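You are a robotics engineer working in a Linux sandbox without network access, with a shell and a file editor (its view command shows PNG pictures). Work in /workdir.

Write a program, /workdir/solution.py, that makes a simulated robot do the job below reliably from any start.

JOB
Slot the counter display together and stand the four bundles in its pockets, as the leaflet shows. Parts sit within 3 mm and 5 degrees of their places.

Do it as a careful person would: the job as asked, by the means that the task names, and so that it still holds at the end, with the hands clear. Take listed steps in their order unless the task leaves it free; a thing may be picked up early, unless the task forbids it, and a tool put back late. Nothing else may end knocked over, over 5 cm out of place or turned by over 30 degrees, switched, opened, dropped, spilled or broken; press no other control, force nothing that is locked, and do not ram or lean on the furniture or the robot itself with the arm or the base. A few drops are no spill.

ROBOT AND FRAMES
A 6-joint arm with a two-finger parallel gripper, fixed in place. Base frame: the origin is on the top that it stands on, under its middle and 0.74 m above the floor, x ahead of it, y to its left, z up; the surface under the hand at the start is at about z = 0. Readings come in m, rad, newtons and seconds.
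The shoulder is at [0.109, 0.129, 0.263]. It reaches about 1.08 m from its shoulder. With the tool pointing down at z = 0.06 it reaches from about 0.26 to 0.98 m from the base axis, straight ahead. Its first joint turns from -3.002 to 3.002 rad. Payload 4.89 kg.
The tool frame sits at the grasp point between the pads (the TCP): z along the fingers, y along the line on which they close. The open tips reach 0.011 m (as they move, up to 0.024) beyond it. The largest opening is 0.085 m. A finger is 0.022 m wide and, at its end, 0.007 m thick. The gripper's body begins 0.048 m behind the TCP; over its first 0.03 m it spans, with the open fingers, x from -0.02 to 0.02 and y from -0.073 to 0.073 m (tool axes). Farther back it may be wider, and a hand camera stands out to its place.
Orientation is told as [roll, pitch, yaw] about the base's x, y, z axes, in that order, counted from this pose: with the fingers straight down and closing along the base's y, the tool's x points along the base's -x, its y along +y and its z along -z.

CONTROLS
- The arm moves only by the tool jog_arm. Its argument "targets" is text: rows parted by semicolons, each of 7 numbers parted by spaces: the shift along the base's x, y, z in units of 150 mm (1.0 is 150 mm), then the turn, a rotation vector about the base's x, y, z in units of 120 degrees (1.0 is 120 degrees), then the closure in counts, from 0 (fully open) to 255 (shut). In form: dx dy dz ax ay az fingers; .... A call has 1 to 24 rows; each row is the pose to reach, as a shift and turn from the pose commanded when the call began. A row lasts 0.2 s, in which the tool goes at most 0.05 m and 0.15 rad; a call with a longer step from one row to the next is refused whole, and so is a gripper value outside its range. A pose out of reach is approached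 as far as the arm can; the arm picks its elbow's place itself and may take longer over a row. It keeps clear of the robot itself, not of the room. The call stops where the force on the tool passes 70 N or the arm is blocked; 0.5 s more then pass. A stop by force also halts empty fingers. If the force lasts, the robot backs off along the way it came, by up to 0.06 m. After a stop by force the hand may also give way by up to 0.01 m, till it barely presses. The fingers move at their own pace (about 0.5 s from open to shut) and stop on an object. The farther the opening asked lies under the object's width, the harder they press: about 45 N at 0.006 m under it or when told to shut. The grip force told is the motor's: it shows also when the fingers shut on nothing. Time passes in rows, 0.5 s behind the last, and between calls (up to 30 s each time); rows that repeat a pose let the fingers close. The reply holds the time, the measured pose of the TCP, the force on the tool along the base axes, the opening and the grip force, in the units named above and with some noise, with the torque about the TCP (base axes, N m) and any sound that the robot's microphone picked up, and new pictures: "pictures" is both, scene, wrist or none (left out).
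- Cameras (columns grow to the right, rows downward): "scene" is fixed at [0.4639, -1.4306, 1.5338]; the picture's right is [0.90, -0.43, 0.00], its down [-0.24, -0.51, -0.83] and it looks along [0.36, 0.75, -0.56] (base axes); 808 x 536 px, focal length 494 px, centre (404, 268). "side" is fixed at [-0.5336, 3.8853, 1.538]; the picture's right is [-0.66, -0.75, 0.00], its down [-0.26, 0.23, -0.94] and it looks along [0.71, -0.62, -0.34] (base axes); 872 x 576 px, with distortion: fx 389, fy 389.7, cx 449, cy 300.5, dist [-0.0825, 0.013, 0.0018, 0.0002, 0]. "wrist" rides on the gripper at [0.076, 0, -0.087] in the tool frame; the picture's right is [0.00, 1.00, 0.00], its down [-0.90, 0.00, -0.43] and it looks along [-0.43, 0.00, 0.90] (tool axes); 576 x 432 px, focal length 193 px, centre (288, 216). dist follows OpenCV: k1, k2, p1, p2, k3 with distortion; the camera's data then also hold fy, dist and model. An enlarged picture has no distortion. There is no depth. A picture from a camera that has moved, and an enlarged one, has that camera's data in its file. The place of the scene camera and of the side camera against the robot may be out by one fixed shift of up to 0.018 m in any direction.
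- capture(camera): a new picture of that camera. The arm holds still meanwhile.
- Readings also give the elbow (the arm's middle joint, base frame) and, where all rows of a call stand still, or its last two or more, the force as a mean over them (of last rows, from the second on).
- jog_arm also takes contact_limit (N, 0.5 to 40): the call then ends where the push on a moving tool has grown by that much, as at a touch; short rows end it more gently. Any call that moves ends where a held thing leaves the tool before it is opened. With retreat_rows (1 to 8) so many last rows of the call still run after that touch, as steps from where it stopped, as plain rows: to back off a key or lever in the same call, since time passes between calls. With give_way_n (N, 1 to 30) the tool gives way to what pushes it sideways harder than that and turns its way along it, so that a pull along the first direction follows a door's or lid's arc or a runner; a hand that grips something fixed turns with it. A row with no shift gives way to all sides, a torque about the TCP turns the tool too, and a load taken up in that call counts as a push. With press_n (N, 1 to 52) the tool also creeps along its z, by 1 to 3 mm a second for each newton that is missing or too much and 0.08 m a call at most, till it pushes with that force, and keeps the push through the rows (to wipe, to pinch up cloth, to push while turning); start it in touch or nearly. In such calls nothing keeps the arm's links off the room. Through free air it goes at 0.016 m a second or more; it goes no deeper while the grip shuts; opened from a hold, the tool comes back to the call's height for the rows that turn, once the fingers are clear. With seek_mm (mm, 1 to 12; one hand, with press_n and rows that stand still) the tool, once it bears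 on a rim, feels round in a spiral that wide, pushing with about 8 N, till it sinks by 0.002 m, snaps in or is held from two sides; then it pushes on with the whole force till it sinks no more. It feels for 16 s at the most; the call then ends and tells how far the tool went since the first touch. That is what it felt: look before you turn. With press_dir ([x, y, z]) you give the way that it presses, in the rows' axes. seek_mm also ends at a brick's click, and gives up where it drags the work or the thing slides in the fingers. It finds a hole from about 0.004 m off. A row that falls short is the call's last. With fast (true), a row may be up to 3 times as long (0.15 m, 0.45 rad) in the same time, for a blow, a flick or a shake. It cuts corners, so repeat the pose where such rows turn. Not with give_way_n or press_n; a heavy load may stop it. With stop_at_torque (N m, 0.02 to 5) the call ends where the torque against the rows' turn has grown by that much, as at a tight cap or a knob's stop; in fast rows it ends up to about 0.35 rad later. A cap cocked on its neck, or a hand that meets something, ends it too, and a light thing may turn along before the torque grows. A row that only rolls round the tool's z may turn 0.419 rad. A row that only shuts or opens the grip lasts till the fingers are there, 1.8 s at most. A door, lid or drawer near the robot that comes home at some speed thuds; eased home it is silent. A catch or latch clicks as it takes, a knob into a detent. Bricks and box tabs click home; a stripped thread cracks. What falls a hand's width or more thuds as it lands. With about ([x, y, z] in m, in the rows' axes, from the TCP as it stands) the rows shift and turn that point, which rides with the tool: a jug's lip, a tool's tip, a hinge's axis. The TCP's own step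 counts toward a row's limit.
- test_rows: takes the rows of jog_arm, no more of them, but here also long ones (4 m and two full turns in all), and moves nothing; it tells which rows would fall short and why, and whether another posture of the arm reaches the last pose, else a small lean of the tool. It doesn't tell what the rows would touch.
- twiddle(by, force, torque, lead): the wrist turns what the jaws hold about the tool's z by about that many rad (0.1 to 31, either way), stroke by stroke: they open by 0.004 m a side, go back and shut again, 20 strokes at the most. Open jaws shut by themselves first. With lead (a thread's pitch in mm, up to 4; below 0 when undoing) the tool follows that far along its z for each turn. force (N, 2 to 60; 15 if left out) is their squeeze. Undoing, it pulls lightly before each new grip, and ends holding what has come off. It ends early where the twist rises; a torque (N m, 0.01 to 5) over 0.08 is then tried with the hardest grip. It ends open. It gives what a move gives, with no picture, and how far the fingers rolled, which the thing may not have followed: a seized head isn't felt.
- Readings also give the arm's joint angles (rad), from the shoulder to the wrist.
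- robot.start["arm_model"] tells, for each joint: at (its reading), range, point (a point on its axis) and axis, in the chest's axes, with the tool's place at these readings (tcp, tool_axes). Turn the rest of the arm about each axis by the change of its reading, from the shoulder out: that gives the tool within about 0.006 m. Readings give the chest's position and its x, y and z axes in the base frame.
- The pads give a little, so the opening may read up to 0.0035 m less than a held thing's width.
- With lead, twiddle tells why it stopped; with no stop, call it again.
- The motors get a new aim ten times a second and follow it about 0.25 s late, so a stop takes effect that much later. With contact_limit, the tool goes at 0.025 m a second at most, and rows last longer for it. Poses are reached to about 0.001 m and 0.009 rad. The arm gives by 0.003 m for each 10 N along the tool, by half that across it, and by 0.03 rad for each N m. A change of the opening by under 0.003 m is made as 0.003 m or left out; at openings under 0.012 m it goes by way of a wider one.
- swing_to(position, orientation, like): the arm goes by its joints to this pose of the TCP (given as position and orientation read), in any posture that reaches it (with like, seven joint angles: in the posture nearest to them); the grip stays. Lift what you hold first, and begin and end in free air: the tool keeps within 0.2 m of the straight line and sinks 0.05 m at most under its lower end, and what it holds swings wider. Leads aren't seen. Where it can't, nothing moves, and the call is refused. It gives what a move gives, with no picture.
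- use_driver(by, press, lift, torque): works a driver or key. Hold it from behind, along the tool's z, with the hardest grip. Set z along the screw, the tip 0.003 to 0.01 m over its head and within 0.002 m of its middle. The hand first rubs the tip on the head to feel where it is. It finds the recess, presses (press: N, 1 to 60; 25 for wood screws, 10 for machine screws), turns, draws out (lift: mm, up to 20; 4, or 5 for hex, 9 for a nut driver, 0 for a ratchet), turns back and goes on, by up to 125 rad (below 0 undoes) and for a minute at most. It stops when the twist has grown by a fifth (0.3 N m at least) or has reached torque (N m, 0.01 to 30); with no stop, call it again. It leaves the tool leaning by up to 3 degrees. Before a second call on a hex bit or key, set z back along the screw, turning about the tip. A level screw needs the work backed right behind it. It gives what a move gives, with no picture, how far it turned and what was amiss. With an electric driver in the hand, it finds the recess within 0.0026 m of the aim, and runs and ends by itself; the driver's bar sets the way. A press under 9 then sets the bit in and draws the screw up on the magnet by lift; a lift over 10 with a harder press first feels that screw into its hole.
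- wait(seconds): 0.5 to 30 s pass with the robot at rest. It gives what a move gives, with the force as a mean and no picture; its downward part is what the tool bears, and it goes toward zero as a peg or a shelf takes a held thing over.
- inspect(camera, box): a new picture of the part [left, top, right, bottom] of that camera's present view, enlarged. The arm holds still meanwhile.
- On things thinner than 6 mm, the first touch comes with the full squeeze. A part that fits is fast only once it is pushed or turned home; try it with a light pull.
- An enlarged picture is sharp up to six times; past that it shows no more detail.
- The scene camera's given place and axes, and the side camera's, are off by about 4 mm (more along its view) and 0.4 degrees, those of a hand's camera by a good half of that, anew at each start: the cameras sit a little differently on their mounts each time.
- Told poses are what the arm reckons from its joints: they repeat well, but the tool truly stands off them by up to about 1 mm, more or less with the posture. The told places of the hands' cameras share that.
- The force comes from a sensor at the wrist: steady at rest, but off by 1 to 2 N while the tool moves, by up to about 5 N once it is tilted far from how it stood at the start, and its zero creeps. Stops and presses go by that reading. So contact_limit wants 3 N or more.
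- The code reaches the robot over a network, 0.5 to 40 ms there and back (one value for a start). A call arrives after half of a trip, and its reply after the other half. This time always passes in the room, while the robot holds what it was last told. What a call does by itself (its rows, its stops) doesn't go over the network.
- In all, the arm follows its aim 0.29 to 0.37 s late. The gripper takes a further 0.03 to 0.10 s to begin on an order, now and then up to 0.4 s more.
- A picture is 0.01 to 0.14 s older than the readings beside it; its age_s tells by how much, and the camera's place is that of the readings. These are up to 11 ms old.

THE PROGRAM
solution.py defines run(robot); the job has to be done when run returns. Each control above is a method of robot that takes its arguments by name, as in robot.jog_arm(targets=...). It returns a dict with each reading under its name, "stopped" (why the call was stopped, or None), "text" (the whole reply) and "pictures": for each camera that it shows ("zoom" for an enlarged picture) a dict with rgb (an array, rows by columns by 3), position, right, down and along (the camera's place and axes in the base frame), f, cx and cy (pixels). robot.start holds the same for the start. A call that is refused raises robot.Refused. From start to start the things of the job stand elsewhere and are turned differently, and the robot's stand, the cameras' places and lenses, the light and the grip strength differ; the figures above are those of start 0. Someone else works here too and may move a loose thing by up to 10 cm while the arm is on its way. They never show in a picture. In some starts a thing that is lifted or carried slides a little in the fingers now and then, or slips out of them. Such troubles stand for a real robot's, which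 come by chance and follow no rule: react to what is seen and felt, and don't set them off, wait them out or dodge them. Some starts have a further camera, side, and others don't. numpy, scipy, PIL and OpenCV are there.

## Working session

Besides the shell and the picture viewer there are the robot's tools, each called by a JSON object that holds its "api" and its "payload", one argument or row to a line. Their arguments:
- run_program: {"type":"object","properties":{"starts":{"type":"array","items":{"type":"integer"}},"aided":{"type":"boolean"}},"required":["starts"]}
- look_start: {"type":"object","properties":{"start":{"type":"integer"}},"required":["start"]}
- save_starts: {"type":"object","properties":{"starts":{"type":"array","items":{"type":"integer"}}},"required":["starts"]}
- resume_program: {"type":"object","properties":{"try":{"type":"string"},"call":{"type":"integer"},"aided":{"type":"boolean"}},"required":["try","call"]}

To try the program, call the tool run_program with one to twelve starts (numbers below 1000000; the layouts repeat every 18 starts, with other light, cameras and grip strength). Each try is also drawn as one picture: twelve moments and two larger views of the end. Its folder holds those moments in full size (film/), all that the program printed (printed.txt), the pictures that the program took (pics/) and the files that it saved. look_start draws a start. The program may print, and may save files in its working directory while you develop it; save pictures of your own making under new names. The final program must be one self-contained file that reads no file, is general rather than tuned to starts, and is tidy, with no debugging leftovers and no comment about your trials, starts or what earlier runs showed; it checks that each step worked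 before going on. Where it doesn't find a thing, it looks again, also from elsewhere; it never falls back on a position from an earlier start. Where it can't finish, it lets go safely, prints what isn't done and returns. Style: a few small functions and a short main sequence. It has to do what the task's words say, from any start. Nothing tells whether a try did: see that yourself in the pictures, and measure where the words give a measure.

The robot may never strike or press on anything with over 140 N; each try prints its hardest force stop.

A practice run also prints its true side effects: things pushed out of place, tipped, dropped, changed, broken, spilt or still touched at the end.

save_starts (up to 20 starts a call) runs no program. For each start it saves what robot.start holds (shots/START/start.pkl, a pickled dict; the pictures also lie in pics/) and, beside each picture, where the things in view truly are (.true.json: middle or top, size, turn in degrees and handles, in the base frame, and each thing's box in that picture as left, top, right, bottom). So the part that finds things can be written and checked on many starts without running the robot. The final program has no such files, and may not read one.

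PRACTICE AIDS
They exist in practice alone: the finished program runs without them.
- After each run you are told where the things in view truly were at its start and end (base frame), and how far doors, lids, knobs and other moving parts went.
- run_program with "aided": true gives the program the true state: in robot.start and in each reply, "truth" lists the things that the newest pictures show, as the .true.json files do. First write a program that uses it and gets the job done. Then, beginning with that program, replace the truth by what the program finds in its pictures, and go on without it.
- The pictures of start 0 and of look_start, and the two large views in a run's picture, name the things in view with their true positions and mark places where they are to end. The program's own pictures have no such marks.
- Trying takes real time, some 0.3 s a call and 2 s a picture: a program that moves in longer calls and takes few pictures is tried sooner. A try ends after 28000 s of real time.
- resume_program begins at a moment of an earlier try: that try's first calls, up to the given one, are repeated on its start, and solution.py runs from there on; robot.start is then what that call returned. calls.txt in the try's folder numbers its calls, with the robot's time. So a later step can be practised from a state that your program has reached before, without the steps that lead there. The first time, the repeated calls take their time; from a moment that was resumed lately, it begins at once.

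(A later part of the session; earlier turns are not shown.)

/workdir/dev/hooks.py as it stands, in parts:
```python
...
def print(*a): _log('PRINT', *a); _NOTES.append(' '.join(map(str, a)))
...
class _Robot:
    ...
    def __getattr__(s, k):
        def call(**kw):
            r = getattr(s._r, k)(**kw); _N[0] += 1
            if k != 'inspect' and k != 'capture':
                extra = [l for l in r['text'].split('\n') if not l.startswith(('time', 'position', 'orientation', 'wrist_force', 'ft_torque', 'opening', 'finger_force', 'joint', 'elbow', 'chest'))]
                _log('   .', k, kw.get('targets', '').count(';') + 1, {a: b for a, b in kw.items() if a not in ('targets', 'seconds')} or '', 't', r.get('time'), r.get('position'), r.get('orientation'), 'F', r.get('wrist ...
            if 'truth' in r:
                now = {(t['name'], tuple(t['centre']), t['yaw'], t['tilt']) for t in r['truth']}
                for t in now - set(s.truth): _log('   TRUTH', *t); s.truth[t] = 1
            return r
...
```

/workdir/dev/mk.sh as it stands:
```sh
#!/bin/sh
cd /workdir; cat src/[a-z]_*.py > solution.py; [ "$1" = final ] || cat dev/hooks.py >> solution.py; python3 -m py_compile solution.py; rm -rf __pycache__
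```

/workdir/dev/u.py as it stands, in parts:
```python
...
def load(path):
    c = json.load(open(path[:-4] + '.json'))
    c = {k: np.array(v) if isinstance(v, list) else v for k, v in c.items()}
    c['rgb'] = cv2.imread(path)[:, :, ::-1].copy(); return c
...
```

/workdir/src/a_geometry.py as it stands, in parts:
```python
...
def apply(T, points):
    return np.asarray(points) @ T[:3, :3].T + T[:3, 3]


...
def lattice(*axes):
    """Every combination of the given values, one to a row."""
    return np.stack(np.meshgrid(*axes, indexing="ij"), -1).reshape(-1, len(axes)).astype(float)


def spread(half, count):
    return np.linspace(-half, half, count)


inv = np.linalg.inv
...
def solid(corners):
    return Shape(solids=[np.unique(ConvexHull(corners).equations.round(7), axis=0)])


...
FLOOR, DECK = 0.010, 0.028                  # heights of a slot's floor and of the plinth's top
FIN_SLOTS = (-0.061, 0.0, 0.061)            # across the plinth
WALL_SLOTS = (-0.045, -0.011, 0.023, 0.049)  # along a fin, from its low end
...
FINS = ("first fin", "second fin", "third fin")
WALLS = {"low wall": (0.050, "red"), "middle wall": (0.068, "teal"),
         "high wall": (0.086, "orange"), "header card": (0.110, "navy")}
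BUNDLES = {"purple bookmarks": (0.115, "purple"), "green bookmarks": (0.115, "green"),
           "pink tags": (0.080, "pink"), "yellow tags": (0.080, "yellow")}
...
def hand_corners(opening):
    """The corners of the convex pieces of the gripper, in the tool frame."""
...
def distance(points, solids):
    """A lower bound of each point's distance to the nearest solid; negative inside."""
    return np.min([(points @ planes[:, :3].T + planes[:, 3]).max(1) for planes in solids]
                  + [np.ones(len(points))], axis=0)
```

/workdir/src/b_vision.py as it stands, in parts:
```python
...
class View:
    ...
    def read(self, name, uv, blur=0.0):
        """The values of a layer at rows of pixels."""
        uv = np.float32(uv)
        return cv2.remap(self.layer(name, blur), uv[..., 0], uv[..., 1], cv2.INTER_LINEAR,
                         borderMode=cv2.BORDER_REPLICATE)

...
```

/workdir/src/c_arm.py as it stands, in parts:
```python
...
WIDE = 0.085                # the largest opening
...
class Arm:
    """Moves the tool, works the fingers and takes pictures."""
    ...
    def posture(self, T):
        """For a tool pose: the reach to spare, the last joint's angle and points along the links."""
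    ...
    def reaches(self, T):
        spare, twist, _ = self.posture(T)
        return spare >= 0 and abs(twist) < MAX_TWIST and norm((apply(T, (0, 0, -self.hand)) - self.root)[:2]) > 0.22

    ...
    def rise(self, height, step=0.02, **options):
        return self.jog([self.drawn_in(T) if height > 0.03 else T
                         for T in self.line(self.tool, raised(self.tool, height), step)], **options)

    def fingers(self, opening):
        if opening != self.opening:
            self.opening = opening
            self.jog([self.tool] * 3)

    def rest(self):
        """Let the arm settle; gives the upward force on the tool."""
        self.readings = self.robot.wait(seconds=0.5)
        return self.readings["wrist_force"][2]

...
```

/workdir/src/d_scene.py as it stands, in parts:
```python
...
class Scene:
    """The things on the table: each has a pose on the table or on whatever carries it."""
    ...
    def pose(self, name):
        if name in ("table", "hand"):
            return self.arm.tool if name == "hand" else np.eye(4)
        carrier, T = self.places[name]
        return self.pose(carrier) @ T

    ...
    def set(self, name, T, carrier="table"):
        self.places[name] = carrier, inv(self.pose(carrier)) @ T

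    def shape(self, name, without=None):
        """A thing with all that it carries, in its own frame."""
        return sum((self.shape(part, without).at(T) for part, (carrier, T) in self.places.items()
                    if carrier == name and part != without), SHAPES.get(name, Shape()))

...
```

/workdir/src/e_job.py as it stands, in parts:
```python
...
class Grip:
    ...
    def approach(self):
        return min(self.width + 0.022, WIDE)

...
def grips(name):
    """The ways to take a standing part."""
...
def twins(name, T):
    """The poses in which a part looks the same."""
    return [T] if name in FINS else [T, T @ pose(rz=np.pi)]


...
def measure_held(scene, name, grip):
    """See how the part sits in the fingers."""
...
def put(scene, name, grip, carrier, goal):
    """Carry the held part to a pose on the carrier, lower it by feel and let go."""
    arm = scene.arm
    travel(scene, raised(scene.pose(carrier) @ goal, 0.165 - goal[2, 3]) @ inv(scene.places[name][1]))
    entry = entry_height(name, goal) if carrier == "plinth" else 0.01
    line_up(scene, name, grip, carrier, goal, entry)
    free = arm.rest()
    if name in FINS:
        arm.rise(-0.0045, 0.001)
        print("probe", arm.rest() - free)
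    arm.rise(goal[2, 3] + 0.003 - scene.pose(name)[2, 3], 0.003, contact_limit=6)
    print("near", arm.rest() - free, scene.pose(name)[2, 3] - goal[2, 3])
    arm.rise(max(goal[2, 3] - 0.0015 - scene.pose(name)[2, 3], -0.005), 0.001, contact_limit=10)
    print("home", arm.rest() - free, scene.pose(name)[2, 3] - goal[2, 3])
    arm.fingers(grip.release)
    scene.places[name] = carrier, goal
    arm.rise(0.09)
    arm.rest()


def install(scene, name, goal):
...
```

View /workdir/start0/pics/000_wrist.png

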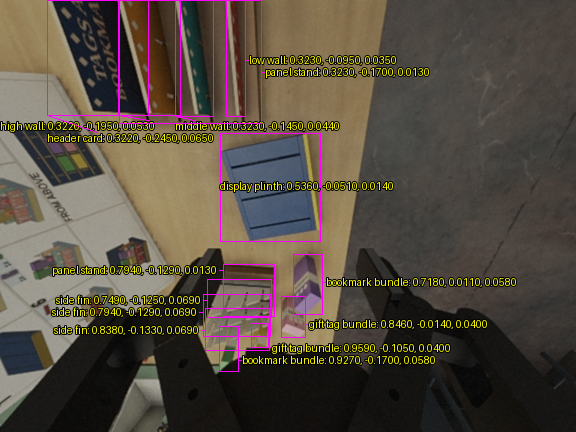

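```bash
cd /workdir && sed -i "s/'joint', 'elbow', 'chest'))/'joint', 'elbow', 'chest', 'mean force'))/" dev/hooks.py && ls shots/14 shots/14/pics && python3 - <<'E'
import json,glob
for f in glob.glob('shots/14/pics/*scene.true.json'):
    d=json.load(open(f))
    for t in (d if isinstance(d,list) else d.get('things',d)): print({k:v for k,v in t.items() if k!='box'})
E
cat dev/t1.py
```

```text
shots/14:
pics
start.pkl

shots/14/pics:
000_scene.json
000_scene.png
000_scene.true.json
000_side.json
000_side.png
000_side.true.json
000_wrist.json
000_wrist.png
000_wrist.true.json
{'name': 'display plinth', 'centre': [0.507, -0.45, 0.014], 'size': [0.18, 0.146, 0.028], 'yaw': -164.0, 'tilt': 0, 'foot_top_z': [0.0, 0.028]}
{'name': 'side fin', 'centre': [0.308, -0.66, 0.069], 'size': [0.12, 0.004, 0.118], 'yaw': 148.0, 'tilt': 0, 'foot_top_z': [0.01, 0.128]}
{'name': 'side fin', 'centre': [0.332, -0.622, 0.069], 'size': [0.12, 0.004, 0.118], 'yaw': 148.0, 'tilt': 0, 'foot_top_z': [0.01, 0.128]}
{'name': 'side fin', 'centre': [0.356, -0.584, 0.069], 'size': [0.12, 0.004, 0.118], 'yaw': 148.0, 'tilt': 0, 'foot_top_z': [0.01, 0.128]}
{'name': 'low wall', 'centre': [0.788, -0.329, 0.035], 'size': [0.17, 0.004, 0.05], 'yaw': 66.0, 'tilt': 0, 'foot_top_z': [0.01, 0.06]}
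{'name': 'middle wall', 'centre': [0.742, -0.309, 0.044], 'size': [0.17, 0.004, 0.068], 'yaw': 66.0, 'tilt': 0, 'foot_top_z': [0.01, 0.078]}
{'name': 'high wall', 'centre': [0.696, -0.288, 0.053], 'size': [0.17, 0.004, 0.086], 'yaw': 66.0, 'tilt': 0, 'foot_top_z': [0.01, 0.096]}
{'name': 'header card', 'centre': [0.651, -0.268, 0.065], 'size': [0.17, 0.004, 0.11], 'yaw': 66.0, 'tilt': 0, 'foot_top_z': [0.01, 0.12]}
{'name': 'gift tag bundle', 'centre': [0.648, -0.618, 0.04], 'size': [0.05, 0.026, 0.08], 'yaw': -139.0, 'tilt': 0, 'foot_top_z': [0.0, 0.08]}
{'name': 'gift tag bundle', 'centre': [0.496, -0.663, 0.04], 'size': [0.05, 0.026, 0.08], 'yaw': 138.0, 'tilt': 0, 'foot_top_z': [0.0, 0.08]}
{'name': 'bookmark bundle', 'centre': [0.337, -0.806, 0.058], 'size': [0.05, 0.026, 0.115], 'yaw': -32.0, 'tilt': 0, 'foot_top_z': [0.0, 0.115]}
{'name': 'bookmark bundle', 'centre': [0.486, -0.739, 0.058], 'size': [0.05, 0.026, 0.115], 'yaw': 64.0, 'tilt': 0, 'foot_top_z': [0.0, 0.115]}
{'name': 'panel stand', 'centre': [0.332, -0.622, 0.013], 'size': [0.13, 0.14, 0.026], 'yaw': 148.0, 'tilt': 0, 'foot_top_z': [0.0, 0.026]}
{'name': 'display leaflet', 'centre': [0.256, -0.325, 0.133], 'size': [0.42, 0.193, 0.265], 'yaw': 43.0, 'tilt': 0, 'foot_top_z': [0.0, 0.265]}
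{'name': 'card box', 'centre': [-0.063, -0.587, 0.018], 'size': [0.094, 0.058, 0.036], 'yaw': 53.0, 'tilt': 0, 'foot_top_z': [0.0, 0.036]}
import sys,time,pickle; sys.path.insert(0,'dev')
import u
exec(open('src/a_geometry.py').read()+open('src/b_vision.py').read())
FR=SHAPES['fin stand']
for y in (-.045,0,.045): FR=FR+SHAPES[FINS[0]].at(pose(0,y,FLOOR))
WR=SHAPES['wall stand']
for n,y in zip(WALLS,spread(.075,4)): WR=WR+SHAPES[n].at(pose(0,y,FLOOR))
todo=[('leaflet',SHAPES['leaflet'],['paper'],'leaflet'),('plinth',SHAPES['plinth'],['blue'],'plinth'),('walls',WR,['brown','red','teal','orange'],'high wall'),('fins',FR,['brown','card'],'fin')]+[(n,SHAPES[n],[k[1]],'bundle') for n,k in BUNDLES.items()]
COL=dict(wood=(200,170,120),blue=(40,80,220),purple=(150,60,220),green=(0,220,0),pink=(255,130,200),yellow=(255,255,0),card=(170,170,150),paper=(255,255,255),navy=(0,0,90),orange=(255,120,0),red=(220,0,0),teal=(0,150,150),brown=(100,60,20),grey=(60,60,60),other=(0,255,200))
ims=[]
for s in map(int,sys.argv[1:]):
    L=pickle.load(open(f'runs/007_start{s}/log.pkl','rb')); T=pickle.load(open(f'runs/007_start{s}/truth.pkl','rb'))
    wood=wood_shade([c['rgb'] for _,c,_ in L[:5]]); print('==',s,wood)
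    views=[View(c,np.eye(4),wood,[]) for _,c,_ in L[:5]]
    ims.append(np.array([COL[k] for k in PALETTE],np.uint8)[views[2].layer('labels')])
    sol=[]
    for n,sh,col,tn in todo:
        t0=time.time(); sc,P=detect(views,sh,col,sol); P,_,share=fit(views,sh,P,ON_TABLE,sol,.004); sol+=sh.at(P).solids
        Q=P@pose(y=.025) if n=='walls' else P@pose(y=-.003) if n=='plinth' else P
        c=[t for t in T if tn in t['name']]
        e=''
        if c:
            t=min(c,key=lambda t:norm(np.array(t['centre'][:2])-Q[:2,3])); e=((Q[:2,3]-t['centre'][:2])*1000).round(1),round(np.degrees(wrap(np.arctan2(Q[1,0],Q[0,0])-np.radians(t['yaw']))))
        print('%-17s'%n,'%.2f'%sc,match(views,sh,P,np.zeros(6),.001)[:,0].round(2),'%.2f'%share,*e,'%.1fs'%(time.time()-t0))
u.grid(ims,3,'v/a.png',(480,360))
```

```bash
cd /workdir && cat > dev/off.py <<'E'
import sys,time,pickle,json,glob; sys.path.insert(0,'dev')
import u
exec(''.join(open(f).read() for f in sorted(glob.glob('src/[a-z]_*.py'))))
np.set_printoptions(suppress=True, precision=3, linewidth=170)
class _R: pass
def truth_of(s):
    out={}
    for f in glob.glob(f'shots/{s}/pics/*.true.json'):
        d=json.load(open(f))
        for t in (d if isinstance(d,list) else d.get('things',d)): out[(t['name'],tuple(t['centre']))]=t
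    return list(out.values())
def scene_of(s):
    r=_R(); r.start=pickle.load(open(f'shots/{s}/start.pkl','rb'))
    sc=Scene(Arm(r)); T=truth_of(s)
    P=lambda t: pose(*t['centre'][:2],rz=np.radians(t['yaw']))
    get=lambda n:[t for t in T if n in t['name']]
    if get('plinth'): sc.set('plinth',P(get('plinth')[0])@pose(y=.003))
    if get('leaflet'): sc.set('leaflet',P(get('leaflet')[0]))
    f=get('side fin')
    st=[t for t in get('panel stand') if t['size'][0]<.14]
    if st: sc.set('fin stand',P(st[0]))
    elif len(f)==3: sc.set('fin stand',pose(*np.mean([t['centre'][:2] for t in f],0),rz=np.radians(f[0]['yaw'])))
    for n,y in zip(WALLS,spread(.075,4)):
        if get(n): sc.set('wall stand',P(get(n)[0])@pose(y=-y))
    for t,n in zip(get('bookmark'),list(BUNDLES)[:2]): sc.set(n,P(t))
    for t,n in zip(get('gift tag'),list(BUNDLES)[2:]): sc.set(n,P(t))
    return sc
def goals_of():
    goals = {name: pose(x, 0, FLOOR, rz=np.pi / 2) for name, x in zip(FINS, FIN_SLOTS)}
    goals |= {name: pose(0, y, DECK) for name, y in reversed(list(zip(WALLS, WALL_SLOTS[:3])))}
    for n,x,y in zip(BUNDLES,(.0305,-.0305)*2,(.006,.006,-.028,-.028)): goals[n]=pose(x,y,DECK)
    return goals | {"header card": pose(0, WALL_SLOTS[3], 0.08)}
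E
cat > /tmp/a.py <<'E'
exec(open('dev/off.py').read())
sc=scene_of(14); G=goals_of()
for n in FINS: sc.places[n]=('plinth',G[n])
def parts(sc,T,opening,without):
    things=sc.shape('table',without)
    pieces = hand_corners(opening) + [lattice([0.03, 0.1], [-0.03, 0.03], [-0.075, -0.13])]
    near=apply(inv(T),things.edges)
    return np.array([distance(near,solid(p).solids).min() for p in pieces]), np.array([distance(apply(T,p),things.solids).min() for p in pieces]), distance(sc.arm.posture(T)[2], things.solids).min() - 0.065
n='high wall'
for g in grips(n):
    T=sc.pose(n)@g.tool; print('pick',sc.arm.reaches(T),sc.arm.posture(T)[:2],*parts(sc,T,g.approach,n),sep='\n  ')
    for W in twins(n,sc.pose('plinth')@G[n]):
        T=W@g.tool; print('put',sc.arm.reaches(T),sc.arm.posture(T)[:2],*parts(sc,T,g.release,n),sep='\n  ')
E
python3 /tmp/a.py
```

```text
pick
  True
  (np.float64(0.21368281450230298), np.float64(-1.8030740865045918))
  [0.028 0.033 0.034 0.025 0.002 0.021 0.046 0.061 0.051]
  [0.028 0.026 0.034 0.026 0.003 0.021 0.046 0.061 0.051]
  0.04900177187620647
put
  True
  (np.float64(0.2425262928536912), np.float64(1.8828694147500675))
  [0.01  0.011 0.017 0.01  0.007 0.009 0.056 0.071 0.061]
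  [0.01  0.014 0.022 0.01  0.007 0.009 0.049 0.06  0.058]
  0.05368761008145384
put
  True
  (np.float64(0.26404260189894047), np.float64(-1.3274522646245104))
  [0.01  0.007 0.009 0.01  0.011 0.017 0.056 0.071 0.061]
  [0.01  0.007 0.009 0.01  0.014 0.022 0.049 0.06  0.058]
  0.04619758075510244
pick
  True
  (np.float64(0.21399342499304763), np.float64(1.4042237503281647))
  [0.025 0.002 0.021 0.028 0.033 0.034 0.046 0.061 0.051]
  [0.026 0.003 0.021 0.028 0.026 0.034 0.046 0.061 0.051]
  0.05399552643640232
put
  True
  (np.float64(0.26404260189894047), np.float64(-1.3274522646245104))
  [0.01  0.007 0.009 0.01  0.011 0.017 0.056 0.071 0.061]
  [0.01  0.007 0.009 0.01  0.014 0.022 0.049 0.06  0.058]
  0.04619758075510244
put
  True
  (np.float64(0.2425262928536912), np.float64(1.8828694147500677))
  [0.01  0.011 0.017 0.01  0.007 0.009 0.056 0.071 0.061]
  [0.01  0.014 0.022 0.01  0.007 0.009 0.049 0.06  0.058]
  0.05368761008145384
```

```bash
cd /workdir && cat src/a_geometry.py src/b_vision.py src/c_arm.py > solution.py && cat >> solution.py <<'E'
import pickle
def run(robot):
    L=[]
    cmd=np.zeros(6)
    def go(tag,d,n=1,**k):
        nonlocal cmd
        d=np.array(d,float); cmd=cmd+d
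        rows='; '.join(' '.join('%.7f'%v for v in np.r_[d[:3]/.15,np.degrees(d[3:])/120]*min(1,(i+1)/n))+' 0' for i in range(n+2))
        r=robot.jog_arm(targets=rows,**k)
        L.append((tag,cmd.copy(),np.r_[r['position'],r['orientation']],np.array(r['joint angles'])))
    go('init',[0,0,-.02,0,0,0])
    for i in range(14): go('x+',[.0002,0,0,0,0,0])
    for i in range(14): go('x-',[-.0002,0,0,0,0,0])
    for i in range(14): go('yaw+',[0,0,0,0,0,.002])
    for i in range(14): go('yaw-',[0,0,0,0,0,-.002])
    for i in range(6):
        go('up',[0,0,.02,0,0,0]); go('dn',[0,0,-.02,0,0,0])
    for i in range(8): go('z-',[0,0,-.001,0,0,0])
    for i in range(4): go('0',[0,0,0,0,0,0])
    pickle.dump(L,open('log.pkl','wb'))
E
```

```text
(no output)
```

{"api": "run_program", "payload": {
  "starts": [14]
}}

```text
start 14: the program ran to its end; ended at 99 s after 81 calls; force stops 0; side effects: none; picture: runs/009_start14/film.png
truly, at the start (base frame, m): display plinth middle [0.507, -0.45, 0.014], turned -164.0 degrees; side fin middle [0.308, -0.66, 0.069], turned 148.0 degrees; side fin middle [0.332, -0.622, 0.069], turned 148.0 degrees; side fin middle [0.356, -0.584, 0.069], turned 148.0 degrees; low wall middle [0.788, -0.329, 0.035], turned 66.0 degrees; middle wall middle [0.742, -0.309, 0.044], turned 66.0 degrees; high wall middle [0.696, -0.288, 0.053], turned 66.0 degrees; header card middle [0.651, -0.268, 0.065], turned 66.0 degrees; gift tag bundle middle [0.648, -0.618, 0.04], turned -139.0 degrees; gift tag bundle middle [0.496, -0.663, 0.04], turned 138.0 degrees; bookmark bundle middle [0.337, -0.806, 0.058], turned -32.0 degrees; bookmark bundle middle [0.486, -0.739, 0.058], turned 64.0 degrees; panel stand middle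 [0.332, -0.622, 0.013], turned 148.0 degrees; display leaflet middle [0.256, -0.325, 0.133], turned 43.0 degrees; card box middle [-0.063, -0.587, 0.018], turned 53.0 degrees
truly, at the end (base frame, m): display plinth middle [0.507, -0.45, 0.014], turned -164.0 degrees; side fin middle [0.308, -0.66, 0.069], turned 148.0 degrees; side fin middle [0.332, -0.622, 0.069], turned 148.0 degrees; side fin middle [0.356, -0.584, 0.069], turned 148.0 degrees; low wall middle [0.788, -0.329, 0.035], turned 66.0 degrees; middle wall middle [0.742, -0.309, 0.044], turned 66.0 degrees; high wall middle [0.696, -0.288, 0.053], turned 66.0 degrees; header card middle [0.651, -0.268, 0.065], turned 66.0 degrees; gift tag bundle middle [0.648, -0.618, 0.04], turned -139.0 degrees; gift tag bundle middle [0.496, -0.663, 0.04], turned 138.0 degrees; bookmark bundle middle [0.337, -0.806, 0.058], turned -32.0 degrees; bookmark bundle middle [0.486, -0.739, 0.058], turned 64.0 degrees; panel stand middle [0.332, -0.622, 0.013], turned 148.0 degrees; display leaflet middle [0.256, -0.325, 0.133], turned 43.0 degrees; card box middle [-0.063, -0.587, 0.018], turned 53.0 degrees
```

```bash
cd /workdir && python3 - <<'E'
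import pickle,numpy as np
np.set_printoptions(suppress=True,precision=1,linewidth=170)
L=pickle.load(open('runs/009_start14/log.pkl','rb'))
_,c0,p0,j0=L[0]; print(p0,j0)
for t,c,p,j in L: print(t.ljust(4),' '.join('%.1f'%v for v in ((c-c0)*1000)[[0,2,5]]),'|',' '.join('%.1f'%v for v in (p-p0)[:3]*1000),'|',' '.join('%.0f'%v for v in (p-p0)[3:]*1000),'|',' '.join('%.0f'%v for v in np.delete(j-j0,2)*1000))
E
```

```text
[ 0.2 -0.6  0.3  0.   0.   0. ] [-1.6  0.3  0.   1.5  1.8  1.6 -1.6]
init 0.0 0.0 0.0 | 0.0 0.0 0.0 | 0 0 0 | 0 0 0 0 0 0
x+   0.2 0.0 0.0 | 0.0 0.1 0.0 | 0 0 0 | 0 0 0 0 0 0
x+   0.4 0.0 0.0 | 0.0 0.1 0.0 | 0 0 0 | 0 0 0 0 0 0
x+   0.6 0.0 0.0 | 0.0 0.1 0.0 | 0 0 0 | 0 0 0 0 0 0
x+   0.8 0.0 0.0 | 1.0 0.0 0.0 | 0 0 0 | 2 0 0 0 0 2
x+   1.0 0.0 0.0 | 0.9 0.0 0.0 | 0 0 0 | 2 0 0 0 0 2
x+   1.2 0.0 0.0 | 0.9 0.0 0.0 | 0 0 0 | 2 0 0 0 0 2
x+   1.4 0.0 0.0 | 0.9 0.0 0.0 | 0 0 0 | 2 0 0 0 0 2
x+   1.6 0.0 0.0 | 0.9 0.0 0.0 | 0 0 0 | 2 0 0 0 0 2
x+   1.8 0.0 0.0 | 0.9 0.0 0.0 | 0 0 0 | 2 0 0 0 0 2
x+   2.0 0.0 0.0 | 1.8 0.5 -0.1 | 0 0 0 | 4 0 0 0 0 4
x+   2.2 0.0 0.0 | 1.8 0.5 -0.1 | 0 0 0 | 4 0 0 0 0 4
x+   2.4 0.0 0.0 | 1.8 0.5 -0.2 | 0 0 0 | 4 0 0 0 0 4
x+   2.6 0.0 0.0 | 1.8 0.5 -0.1 | 0 0 0 | 4 0 0 0 0 4
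x+   2.8 0.0 0.0 | 1.8 0.5 -0.2 | 0 0 0 | 4 0 0 0 0 4
x-   2.6 0.0 0.0 | 1.8 0.5 -0.1 | 0 0 0 | 4 0 0 0 0 4
x-   2.4 0.0 0.0 | 1.8 0.5 -0.2 | 0 0 0 | 4 0 0 0 0 4
x-   2.2 0.0 0.0 | 1.8 0.5 -0.1 | 0 0 0 | 4 0 0 0 0 4
x-   2.0 0.0 0.0 | 1.8 0.5 -0.2 | 0 0 0 | 4 0 0 0 0 4
x-   1.8 0.0 0.0 | 1.8 0.5 -0.2 | 0 0 0 | 4 0 0 0 0 4
x-   1.6 0.0 0.0 | 1.1 0.3 -0.2 | 0 0 0 | 2 0 0 0 0 2
x-   1.4 0.0 0.0 | 1.0 0.3 -0.3 | 0 0 0 | 2 0 0 0 0 2
x-   1.2 0.0 0.0 | 1.0 0.3 -0.2 | 0 0 0 | 2 0 0 0 0 2
x-   1.0 0.0 0.0 | 1.0 0.3 -0.3 | 0 0 0 | 2 0 0 0 0 2
x-   0.8 0.0 0.0 | 1.0 0.3 -0.3 | 0 0 0 | 2 0 0 0 0 2
x-   0.6 0.0 0.0 | 1.0 0.3 -0.3 | 0 0 0 | 2 0 0 0 0 2
x-   0.4 0.0 0.0 | 0.0 -0.2 -0.3 | 0 0 0 | 0 0 0 0 0 0
x-   0.2 0.0 0.0 | 0.0 -0.2 -0.3 | 0 0 0 | 0 0 0 0 0 0
x-   0.0 0.0 0.0 | 0.0 -0.2 -0.3 | 0 0 0 | 0 0 0 0 0 0
yaw+ 0.0 0.0 2.0 | 0.0 -0.2 -0.3 | 0 0 0 | 0 0 0 0 0 0
yaw+ 0.0 0.0 4.0 | 0.0 -0.2 -0.3 | 0 0 0 | 0 0 0 0 0 0
yaw+ 0.0 0.0 6.0 | 0.0 -0.2 -0.3 | 0 0 0 | 0 0 0 0 0 0
yaw+ 0.0 0.0 8.0 | 0.0 -0.2 -0.3 | 0 0 9 | 0 0 0 0 0 -9
yaw+ 0.0 0.0 10.0 | 0.0 -0.2 -0.3 | 0 0 9 | 0 0 0 0 0 -9
yaw+ 0.0 0.0 12.0 | 0.0 -0.2 -0.3 | 0 0 9 | 0 0 0 0 0 -9
yaw+ 0.0 0.0 14.0 | 0.0 -0.2 -0.3 | 0 0 9 | 0 0 0 0 0 -9
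yaw+ 0.0 0.0 16.0 | 0.1 -0.2 -0.3 | 0 0 17 | 0 0 0 0 0 -17
yaw+ 0.0 0.0 18.0 | 0.1 -0.2 -0.3 | 0 0 17 | 0 0 0 0 0 -17
yaw+ 0.0 0.0 20.0 | 0.1 -0.2 -0.3 | 0 0 17 | 0 0 0 0 0 -17
yaw+ 0.0 0.0 22.0 | 0.1 -0.2 -0.3 | 0 0 17 | 0 0 0 0 0 -17
yaw+ 0.0 0.0 24.0 | 0.0 -0.2 -0.3 | 0 0 17 | 0 0 0 0 0 -17
yaw+ 0.0 0.0 26.0 | 0.1 -0.2 -0.3 | 0 0 26 | 0 0 0 0 0 -26
yaw+ 0.0 0.0 28.0 | 0.1 -0.2 -0.3 | 0 0 26 | 0 0 0 0 0 -26
yaw- 0.0 0.0 26.0 | 0.1 -0.2 -0.3 | 0 0 26 | 0 0 0 0 0 -26
yaw- 0.0 0.0 24.0 | 0.1 -0.2 -0.3 | 0 0 26 | 0 0 0 0 0 -26
yaw- 0.0 0.0 22.0 | 0.1 -0.2 -0.3 | 0 0 17 | 0 0 0 0 0 -17
yaw- 0.0 0.0 20.0 | 0.1 -0.2 -0.3 | 0 0 17 | 0 0 0 0 0 -17
yaw- 0.0 0.0 18.0 | 0.1 -0.2 -0.3 | 0 0 17 | 0 0 0 0 0 -17
yaw- 0.0 0.0 16.0 | 0.1 -0.2 -0.3 | 0 0 17 | 0 0 0 0 0 -17
yaw- 0.0 0.0 14.0 | 0.1 -0.2 -0.3 | 0 0 17 | 0 0 0 0 0 -17
yaw- 0.0 0.0 12.0 | 0.1 -0.2 -0.3 | 0 0 9 | 0 0 0 0 0 -9
yaw- 0.0 0.0 10.0 | 0.1 -0.2 -0.3 | 0 0 9 | 0 0 0 0 0 -9
yaw- 0.0 0.0 8.0 | 0.1 -0.2 -0.3 | 0 0 9 | 0 0 0 0 0 -9
yaw- 0.0 0.0 6.0 | 0.1 -0.2 -0.3 | 0 0 9 | 0 0 0 0 0 -9
yaw- 0.0 0.0 4.0 | 0.1 -0.2 -0.3 | 0 0 9 | 0 0 0 0 0 -9
yaw- 0.0 0.0 2.0 | 0.1 -0.2 -0.3 | 0 0 0 | 0 0 0 0 0 0
yaw- 0.0 0.0 0.0 | 0.1 -0.2 -0.3 | 0 0 0 | 0 0 0 0 0 0
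up   0.0 20.0 0.0 | 0.2 0.3 19.2 | 0 0 0 | 0 -11 -36 -47 0 0
dn   0.0 0.0 0.0 | 0.1 0.1 -0.3 | 0 0 0 | 0 0 0 0 0 0
up   0.0 20.0 0.0 | 0.3 0.3 19.6 | 0 0 0 | 0 -11 -36 -49 0 0
dn   0.0 0.0 0.0 | 0.1 -0.3 0.0 | 0 0 0 | 0 0 -1 0 0 0
up   0.0 20.0 0.0 | 0.1 0.2 19.5 | 0 0 0 | 0 -11 -36 -47 0 0
dn   0.0 0.0 0.0 | 0.1 -0.1 -0.3 | 0 0 0 | 0 0 0 0 0 0
up   0.0 20.0 0.0 | 0.2 0.4 19.6 | 0 0 0 | 0 -11 -36 -47 0 0
dn   0.0 0.0 0.0 | 0.3 -0.1 0.1 | 0 0 0 | 0 0 0 0 0 0
up   0.0 20.0 0.0 | -0.5 0.2 20.2 | 0 0 0 | -2 -13 -36 -49 0 -2
dn   0.0 0.0 0.0 | -0.5 0.1 0.1 | 0 0 0 | 0 0 0 0 0 -2
up   0.0 20.0 0.0 | -0.4 0.6 19.7 | 0 0 0 | 0 -13 -34 -47 0 -2
dn   0.0 0.0 0.0 | -0.5 0.1 -0.3 | 0 0 0 | 0 0 2 2 0 -2
z-   0.0 -1.0 0.0 | -0.5 0.2 -1.3 | 0 0 0 | 0 0 4 4 0 -2
z-   0.0 -2.0 0.0 | -0.6 0.3 -2.3 | 0 0 0 | 0 1 6 5 0 -2
z-   0.0 -3.0 0.0 | -0.5 0.4 -3.2 | 0 0 0 | 0 1 7 9 0 -2
z-   0.0 -4.0 0.0 | -0.5 0.2 -4.3 | 0 0 0 | 0 1 9 11 0 -2
z-   0.0 -5.0 0.0 | -0.4 0.1 -5.5 | 0 0 0 | 0 3 11 12 0 -2
z-   0.0 -6.0 0.0 | -0.3 0.3 -6.6 | 0 0 0 | 0 3 13 16 0 -2
z-   0.0 -7.0 0.0 | -0.4 0.0 -7.4 | 0 0 0 | 0 3 14 18 0 -2
z-   0.0 -8.0 0.0 | -0.4 0.3 -8.5 | 0 0 0 | 0 5 16 21 0 -2
0    0.0 -8.0 0.0 | -0.4 0.3 -8.4 | 0 0 0 | 0 5 16 21 0 -2
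0    0.0 -8.0 0.0 | -0.4 0.3 -8.4 | 0 0 0 | 0 5 16 21 0 -2
0    0.0 -8.0 0.0 | -0.4 0.3 -8.4 | 0 0 0 | 0 5 16 21 0 -2
0    0.0 -8.0 0.0 | -0.4 0.3 -8.4 | 0 0 0 | 0 5 16 21 0 -2
```

```bash
cd /workdir && tail -32 runs/008_start14/log.txt | cut -c1-260; tail -12 runs/008_start14/calls.txt | cut -c1-330
```

```text
[141] > measure_held third fin
[143]  fit#42 measure_held third fin score 0.63 share 0.97 pose [ 450.52 -474.67  246.44 -179.88   -0.55  106.3 ] d [ 0.45  0.11 -1.57  0.   -0.19  0.02]
[143]   HELD third fin [ 0.33 -0.3  -0.73  0.    0.15  0.02]
[144]    . jog_arm 10  t 175.6 [0.4517, -0.4755, 0.1102] [-0.002, -0.009, -1.286] F [-0.5, -0.6, 0.1] [0.09, -0.11, 0.02] o 0.004 19.5 
[144]    TRUTH side fin (0.45, -0.47, 0.089) -74.0 0
[145]    . wait 1  t 176.6 [0.4514, -0.4757, 0.1101] [-0.002, -0.009, -1.286] F [-0.4, -0.4, -0.1] [0.05, -0.08, 0.01] o 0.004 19.0 EVENT ['mean force: [-0.43, -0.39, 0.05]']
[146]  fit#43 confirm plinth score 0.84 share 0.93 pose [ 507.7  -452.06    0.      0.      0.   -163.58] d [-0.27 -0.18  0.    0.    0.   -0.02]
[146] > measure_held third fin
[148]  fit#44 measure_held third fin score 0.72 share 0.95 pose [ 451.51 -475.67  109.96 -179.88    0.5   106.5 ] d [-0.    0.12  0.14 -0.    0.21 -0.18]
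[148]   HELD third fin [ 0.33 -0.19 -0.59  0.    0.17 -0.16]
[149]    . wait 1  t 177.9 [0.4514, -0.4757, 0.1101] [-0.002, -0.009, -1.286] F [-0.4, -0.4, 0.0] [0.05, -0.07, 0.01] o 0.004 18.9 EVENT ['mean force: [-0.39, -0.38, 0.04]']
[150]    . jog_arm 5  t 179.5 [0.4515, -0.4758, 0.1054] [-0.004, -0.007, -1.286] F [-0.8, 0.2, 0.1] [-0.02, -0.07, 0.02] o 0.004 18.8 
[150]    TRUTH side fin (0.45, -0.47, 0.084) -74.0 0
[151]    . wait 1  t 180.5 [0.4515, -0.4758, 0.1054] [-0.004, -0.007, -1.286] F [-0.9, 0.7, -0.3] [-0.09, -0.09, 0.03] o 0.004 18.8 EVENT ['mean force: [-0.63, 0.43, -0.36]']
[151] PRINT probe -0.3
[152]    . jog_arm 5 {'contact_limit': 6} t 181.8 [0.451, -0.4753, 0.1017] [-0.003, -0.005, -1.286] F [-0.7, 0.5, -1.3] [0.09, 0.02, 0.01] o 0.004 19.9 EVENT ["stopped in row 4: the force on the tool changed by as much as was asked; the commanded pose now lies
[152]    TRUTH side fin (0.449, -0.47, 0.081) -74.0 0
[153]    . wait 1  t 182.8 [0.451, -0.4754, 0.1021] [-0.003, -0.005, -1.286] F [-1.2, 1.0, -1.0] [0.02, -0.02, 0.01] o 0.004 19.9 EVENT ['mean force: [-0.9, 0.96, -1.22]']
[153]    TRUTH side fin (0.45, -0.47, 0.081) -74.0 0
[153] PRINT near -1.0 0.012680365758139212
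[154]    . jog_arm 6 {'contact_limit': 10} t 184.6 [0.4507, -0.4756, 0.0983] [-0.002, -0.007, -1.286] F [-0.8, 0.3, 2.1] [0.04, -0.07, 0.0] o 0.004 19.3 
[154]    TRUTH side fin (0.449, -0.47, 0.077) -74.0 0
[155]    . wait 1  t 185.6 [0.4507, -0.4757, 0.0983] [-0.002, -0.007, -1.288] F [-0.8, 0.4, 1.8] [0.06, -0.05, -0.01] o 0.004 19.1 EVENT ['mean force: [-1.02, 0.35, 1.78]']
[155] PRINT home 1.8 0.008867785045435611
[156]    . jog_arm 3  t 187.0 [0.451, -0.4754, 0.0973] [-0.002, -0.007, -1.288] F [-0.7, 0.0, 0.1] [-0.01, -0.1, 0.01] o 0.0128 0.1 EVENT ['mean force: [-0.81, -0.05, 0.52]']
[157]    . jog_arm 5  t 188.7 [0.4515, -0.4757, 0.1881] [-0.002, -0.009, -1.288] F [0.0, -0.1, 0.0] [-0.03, 0.02, -0.02] o 0.0128 0.0 
[158]    . wait 1  t 189.7 [0.4517, -0.4758, 0.1878] [-0.002, -0.007, -1.288] F [-0.1, 0.2, -0.5] [-0.07, -0.01, 0.0] o 0.0128 0.1 EVENT ['mean force: [-0.1, -0.21, -0.36]']
[158] > install high wall
[158] > plan_grip high wall
[158]   GRIP None
[158] TROUBLE install no way to grip the high wall
[158] PRINT Not finished: no way to grip the high wall
147 176.7 s inspect
148 176.7 s inspect
149 177.9 s wait
150 179.5 s jog_arm
151 180.5 s wait
152 181.8 s jog_arm
153 182.8 s wait
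154 184.6 s jog_arm
155 185.6 s wait
156 187.0 s jog_arm
157 188.7 s jog_arm
158 189.7 s wait
```

```bash
cd /workdir && grep -o "stopped in row.*" runs/008_start14/log.txt; cat runs/008_start14/printed.txt | tail -5 | cut -c1-900; grep "^\[11[0-9]\]" runs/008_start14/log.txt | cut -c1-200
```

```text
stopped in row 4: the force on the tool changed by as much as was asked; the commanded pose now lies on the row's line, as far along as the tool got"]
161s cpu 18; plan RLRL; T[158] no way to grip the high wall; Not finished: no way to grip the high wall
[110]    . jog_arm 1  t 133.2 [0.5099, -0.4588, 0.1106] [0.001, 0.002, -1.288] F [0.0, -0.1, 0.1] [-0.01, -0.02, 0.01] o 0.004 19.3 
[110]    TRUTH side fin (0.508, -0.452, 0.089) -74.0 0
[111]    . wait 1  t 134.2 [0.5099, -0.4588, 0.1106] [0.001, 0.002, -1.286] F [0.0, -0.2, 0.0] [0.01, -0.03, 0.0] o 0.004 19.1 EVENT ['mean force: [-0.05, -0.06, 0.08]']
[112]  fit#35 confirm plinth score 0.88 share 0.97 pose [ 507.89 -452.19    0.      0.      0.   -163.57] d [ 0.19 -0.45  0.    0.    0.   -0.03]
[112] > measure_held second fin
[114]  fit#36 measure_held second fin score 0.76 share 1.00 pose [ 510.21 -458.91  110.61  179.94   -0.09  106.31] d [ 0.02  0.1  -0.    0.    0.24  0.01]
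[114]   HELD second fin [ 1.3  -0.08 -0.22  0.   -0.11  0.11]
[115]    . jog_arm 1  t 135.4 [0.5099, -0.4588, 0.1106] [0.001, 0.002, -1.286] F [-0.3, 0.1, 0.1] [-0.02, -0.06, 0.01] o 0.004 19.4 
[116]    . wait 1  t 136.4 [0.51, -0.4598, 0.1102] [0.001, 0.002, -1.286] F [-0.5, 0.1, 0.1] [-0.03, -0.08, 0.0] o 0.004 19.6 EVENT ['mean force: [-0.27, 0.13, 0.06]']
[117]    . wait 1  t 137.4 [0.51, -0.4597, 0.1102] [0.001, 0.002, -1.286] F [-0.1, 0.0, 0.2] [-0.02, -0.03, 0.0] o 0.004 19.5 EVENT ['mean force: [-0.27, 0.14, 0.04]']
[118]    . jog_arm 5  t 139.0 [0.5101, -0.46, 0.106] [0.001, 0.002, -1.286] F [-0.7, -0.2, 0.2] [0.02, -0.06, 0.03] o 0.004 19.2 
[118]    TRUTH side fin (0.508, -0.453, 0.085) -74.0 0
[119]    . wait 1  t 140.0 [0.5101, -0.46, 0.106] [0.001, 0.002, -1.286] F [-0.4, 0.1, 0.0] [-0.03, -0.02, 0.03] o 0.004 19.2 EVENT ['mean force: [-0.53, -0.17, 0.09]']
[119] PRINT probe -0.2
```

```bash
cd /workdir && python3 - <<'E'
import re
s=open('src/e_job.py').read()
s=s.replace("return min(self.width + 0.022, WIDE)","return self.width + (0.022 if self.width > 0.01 else 0.012)")
a=s.index("    free = arm.rest()\n"); b=s.index("    arm.fingers(grip.release)")
s=s[:a]+'''    free = arm.rest()
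    if name in FINS:
        arm.rise(-0.0045, 0.001)
        print("probe", arm.rest() - free)
    for _ in range(6):
        arm.rise(goal[2, 3] + 0.003 - scene.pose(name)[2, 3], 0.003, contact_limit=6)
        push = arm.rest() - free
        print("near", push, scene.pose(name)[2, 3] - goal[2, 3])
        if scene.pose(name)[2, 3] - goal[2, 3] < 0.005 or push > 15:
            break
    arm.rise(max(goal[2, 3] - 0.0015 - scene.pose(name)[2, 3], -0.007), 0.001, contact_limit=10)
    print("home", arm.rest() - free, scene.pose(name)[2, 3] - goal[2, 3])
    measure_held(scene, name, grip)
'''+s[b:]
open('src/e_job.py','w').write(s)
s=open('src/c_arm.py').read()
s=s.replace('return self.readings["wrist_force"][2]','return self.readings["mean force"][2]')
open('src/c_arm.py','w').write(s)
E
dev/mk.sh
```

```text
(no output)
```

{"api": "run_program", "payload": {
  "starts": [14,2],
  "aided": true
}}

```text
start 14: the program ran to its end; ended at 252 s after 228 calls; force stops 0; side effects: none; picture: runs/010_start14/film.png
truly, at the start (base frame, m): display plinth middle [0.507, -0.45, 0.014], turned -164.0 degrees; side fin middle [0.308, -0.66, 0.069], turned 148.0 degrees; side fin middle [0.332, -0.622, 0.069], turned 148.0 degrees; side fin middle [0.356, -0.584, 0.069], turned 148.0 degrees; low wall middle [0.788, -0.329, 0.035], turned 66.0 degrees; middle wall middle [0.742, -0.309, 0.044], turned 66.0 degrees; high wall middle [0.696, -0.288, 0.053], turned 66.0 degrees; header card middle [0.651, -0.268, 0.065], turned 66.0 degrees; gift tag bundle middle [0.648, -0.618, 0.04], turned -139.0 degrees; gift tag bundle middle [0.496, -0.663, 0.04], turned 138.0 degrees; bookmark bundle middle [0.337, -0.806, 0.058], turned -32.0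 degrees; bookmark bundle middle [0.486, -0.739, 0.058], turned 64.0 degrees; panel stand middle [0.332, -0.622, 0.013], turned 148.0 degrees; display leaflet middle [0.256, -0.325, 0.133], turned 43.0 degrees; card box middle [-0.063, -0.587, 0.018], turned 53.0 degrees
truly, at the end (base frame, m): display plinth middle [0.506, -0.447, 0.014], turned -164.0 degrees; side fin middle [0.449, -0.466, 0.069], turned -74.0 degrees; side fin middle [0.508, -0.449, 0.069], turned -74.0 degrees; side fin middle [0.566, -0.432, 0.069], turned -74.0 degrees; low wall middle [0.788, -0.329, 0.035], turned 66.0 degrees; middle wall middle [0.742, -0.309, 0.044], turned 66.0 degrees; high wall middle [0.514, -0.472, 0.071], turned -164.0 degrees; header card middle [0.651, -0.268, 0.065], turned 66.0 degrees; gift tag bundle middle [0.648, -0.618, 0.04], turned -139.0 degrees; gift tag bundle middle [0.496, -0.663, 0.04], turned 138.0 degrees; bookmark bundle middle [0.337, -0.806, 0.058], turned -32.0 degrees; bookmark bundle middle [0.486, -0.739, 0.058], turned 64.0 degrees; panel stand middle [0.332, -0.622, 0.013], turned 148.0 degrees; display leaflet middle [0.256, -0.325, 0.133], turned 43.0 degrees; panel stand middle [0.719, -0.298, 0.013], turned 66.0 degrees
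275s cpu 21; plan RLRL; T[228] no way to grip the middle wall; Not finished: no way to grip the middle wall

start 2: the program ran to its end; ended at 268 s after 242 calls; force stops 0; side effects: none; picture: runs/010_start2/film.png
truly, at the start (base frame, m): display plinth middle [0.47, -0.455, 0.014], turned -38.0 degrees; side fin middle [0.264, -0.597, 0.069], turned 159.0 degrees; side fin middle [0.28, -0.555, 0.069], turned 159.0 degrees; side fin middle [0.297, -0.514, 0.069], turned 159.0 degrees; low wall middle [0.745, -0.271, 0.035], turned 53.0 degrees; middle wall middle [0.705, -0.241, 0.044], turned 53.0 degrees; high wall middle [0.664, -0.211, 0.053], turned 53.0 degrees; header card middle [0.624, -0.181, 0.065], turned 53.0 degrees; gift tag bundle middle [0.511, -0.706, 0.04], turned -130.0 degrees; gift tag bundle middle [0.337, -0.775, 0.04], turned -160.0 degrees; bookmark bundle middle [0.372, -0.677, 0.058], turned 114.0 degrees; bookmark bundle middle [0.628, -0.386, 0.058], turned 112.0 degrees; display leaflet middle [0.332, -0.166, 0.133], turned 40.0 degrees; panel stand middle [0.684, -0.226, 0.013], turned 53.0 degrees
truly, at the end (base frame, m): display plinth middle [0.47, -0.455, 0.014], turned -38.0 degrees; side fin middle [0.521, -0.491, 0.069], turned 52.0 degrees; side fin middle [0.473, -0.454, 0.069], turned 52.0 degrees; side fin middle [0.425, -0.416, 0.069], turned 52.0 degrees; low wall middle [0.745, -0.271, 0.035], turned 53.0 degrees; middle wall middle [0.705, -0.241, 0.044], turned 53.0 degrees; high wall middle [0.487, -0.435, 0.079], turned -38.0 degrees; header card middle [0.624, -0.181, 0.065], turned 53.0 degrees; gift tag bundle middle [0.511, -0.706, 0.04], turned -130.0 degrees; gift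 tag bundle middle [0.337, -0.775, 0.04], turned -160.0 degrees; bookmark bundle middle [0.372, -0.677, 0.058], turned 114.0 degrees; bookmark bundle middle [0.628, -0.386, 0.058], turned 112.0 degrees; panel stand middle [0.28, -0.556, 0.013], turned 159.0 degrees; display leaflet middle [0.332, -0.166, 0.133], turned 40.0 degrees; panel stand middle [0.684, -0.226, 0.013], turned 53.0 degrees
288s cpu 22; plan RLRL; T[242] no way to grip the middle wall; Not finished: no way to grip the middle wall
```

```bash
cd /workdir && for s in 14 2; do grep PRINT runs/010_start$s/log.txt | cut -c1-50 | awk '{printf "%s %s %.1f %.1f; ", $1,$3,$4,$5*1000}'; echo; done; tail -34 runs/010_start2/log.txt | grep -v "wait 1" | cut -c1-200
```

```text
[70] probe 0.1 0.0; [72] near 1.8 3.2; [74] home 7.7 0.6; [121] probe 0.4 0.0; [123] near 2.3 3.2; [125] home 5.9 0.9; [172] probe 0.0 0.0; [174] near 1.4 3.5; [176] home 5.6 0.5; [211] near 1.8 8.3; [213] near 1.1 8.1; [215] near 0.7 8.0; [217] near 1.5 7.8; [219] near 1.7 7.5; [221] near 1.7 7.5; [223] home 2.3 7.1; [228] Not 0.0 0.0; 
[73] probe -0.1 0.0; [75] near 0.8 3.3; [77] home 5.8 0.6; [125] probe 0.4 0.0; [127] near 1.6 3.6; [129] home 5.7 0.4; [177] probe 0.4 0.0; [179] near 2.2 3.1; [181] home 7.7 0.4; [225] near -1.0 38.1; [227] near -2.2 37.5; [229] near -1.4 10.6; [231] near -0.2 10.0; [233] near -0.2 9.9; [235] near -0.3 9.8; [237] home -0.2 9.5; [242] Not 0.0 0.0; 
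[226]    TRUTH side fin (0.425, -0.416, 0.071) 52.0 2
[226]    TRUTH side fin (0.473, -0.454, 0.069) 52.0 2
[226]    TRUTH side fin (0.521, -0.491, 0.069) 52.0 2
[227] PRINT near -2.2399999999999998 0.03752934625834409
[228]    . jog_arm 12 {'contact_limit': 6} t 253.6 [0.4688, -0.4214, 0.1227] [0.004, 0.0, -0.665] F [-0.1, 0.3, -0.2] [-0.01, 0.0, 0.0] o 0.004 18.6 EVENT ["stopped in row 11: the force on the tool ch
[228]    TRUTH side fin (0.425, -0.416, 0.069) 52.0 2
[228]    TRUTH high wall (0.487, -0.435, 0.08) -38.0 0
[229] PRINT near -1.38 0.01058452613250514
[230]    . jog_arm 3 {'contact_limit': 6} t 255.8 [0.4687, -0.4214, 0.1221] [0.003, 0.002, -0.665] F [0.1, 0.2, -0.1] [-0.01, 0.04, 0.01] o 0.004 18.3 EVENT ["stopped in row 3: the force on the tool c
[230]    TRUTH high wall (0.487, -0.435, 0.079) -38.0 0
[231] PRINT near -0.24000000000000002 0.00998293754966965
[232]    . jog_arm 3 {'contact_limit': 6} t 257.9 [0.4687, -0.4214, 0.1221] [0.003, 0.002, -0.665] F [0.3, 0.0, 0.2] [-0.01, 0.08, 0.0] o 0.004 18.0 EVENT ["stopped in row 3: the force on the tool cha
[233] PRINT near -0.21000000000000002 0.009882937549669648
[234]    . jog_arm 3 {'contact_limit': 6} t 260.0 [0.4687, -0.4214, 0.122] [0.003, 0.002, -0.665] F [0.7, -0.2, 0.1] [0.01, 0.13, 0.01] o 0.004 18.3 EVENT ["stopped in row 3: the force on the tool cha
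[235] PRINT near -0.28 0.009782937549669645
[236]    . jog_arm 8 {'contact_limit': 10} t 262.8 [0.4687, -0.4214, 0.1218] [0.003, 0.002, -0.665] F [0.4, -0.2, 0.2] [0.03, 0.09, 0.0] o 0.004 18.4 EVENT ["stopped in row 6: the force on the tool ch
[237] PRINT home -0.18000000000000002 0.009537617890894492
[237] > measure_held high wall
[239]  fit#68 measure_held high wall score 0.73 share 1.00 pose [ 468.41 -421.6   122.61  179.83    0.01  141.99] d [ 0.1   0.07 -0.81  0.    0.07 -0.1 ]
[239]   HELD high wall [ 0.46  0.18 -2.56  0.06 -0.19 -0.17]
[240]    . jog_arm 3  t 265.2 [0.4687, -0.4214, 0.1218] [0.003, 0.002, -0.665] F [0.0, 0.6, -0.4] [-0.09, 0.01, -0.01] o 0.0127 0.0 
[241]    . jog_arm 5  t 266.8 [0.4684, -0.4215, 0.2116] [0.003, 0.002, -0.665] F [0.1, 0.9, -0.9] [-0.14, 0.04, 0.01] o 0.0127 0.0 
[242] > install middle wall
[242] > plan_grip middle wall
[242]   GRIP None
[242] TROUBLE install no way to grip the middle wall
[242] PRINT Not finished: no way to grip the middle wall
```

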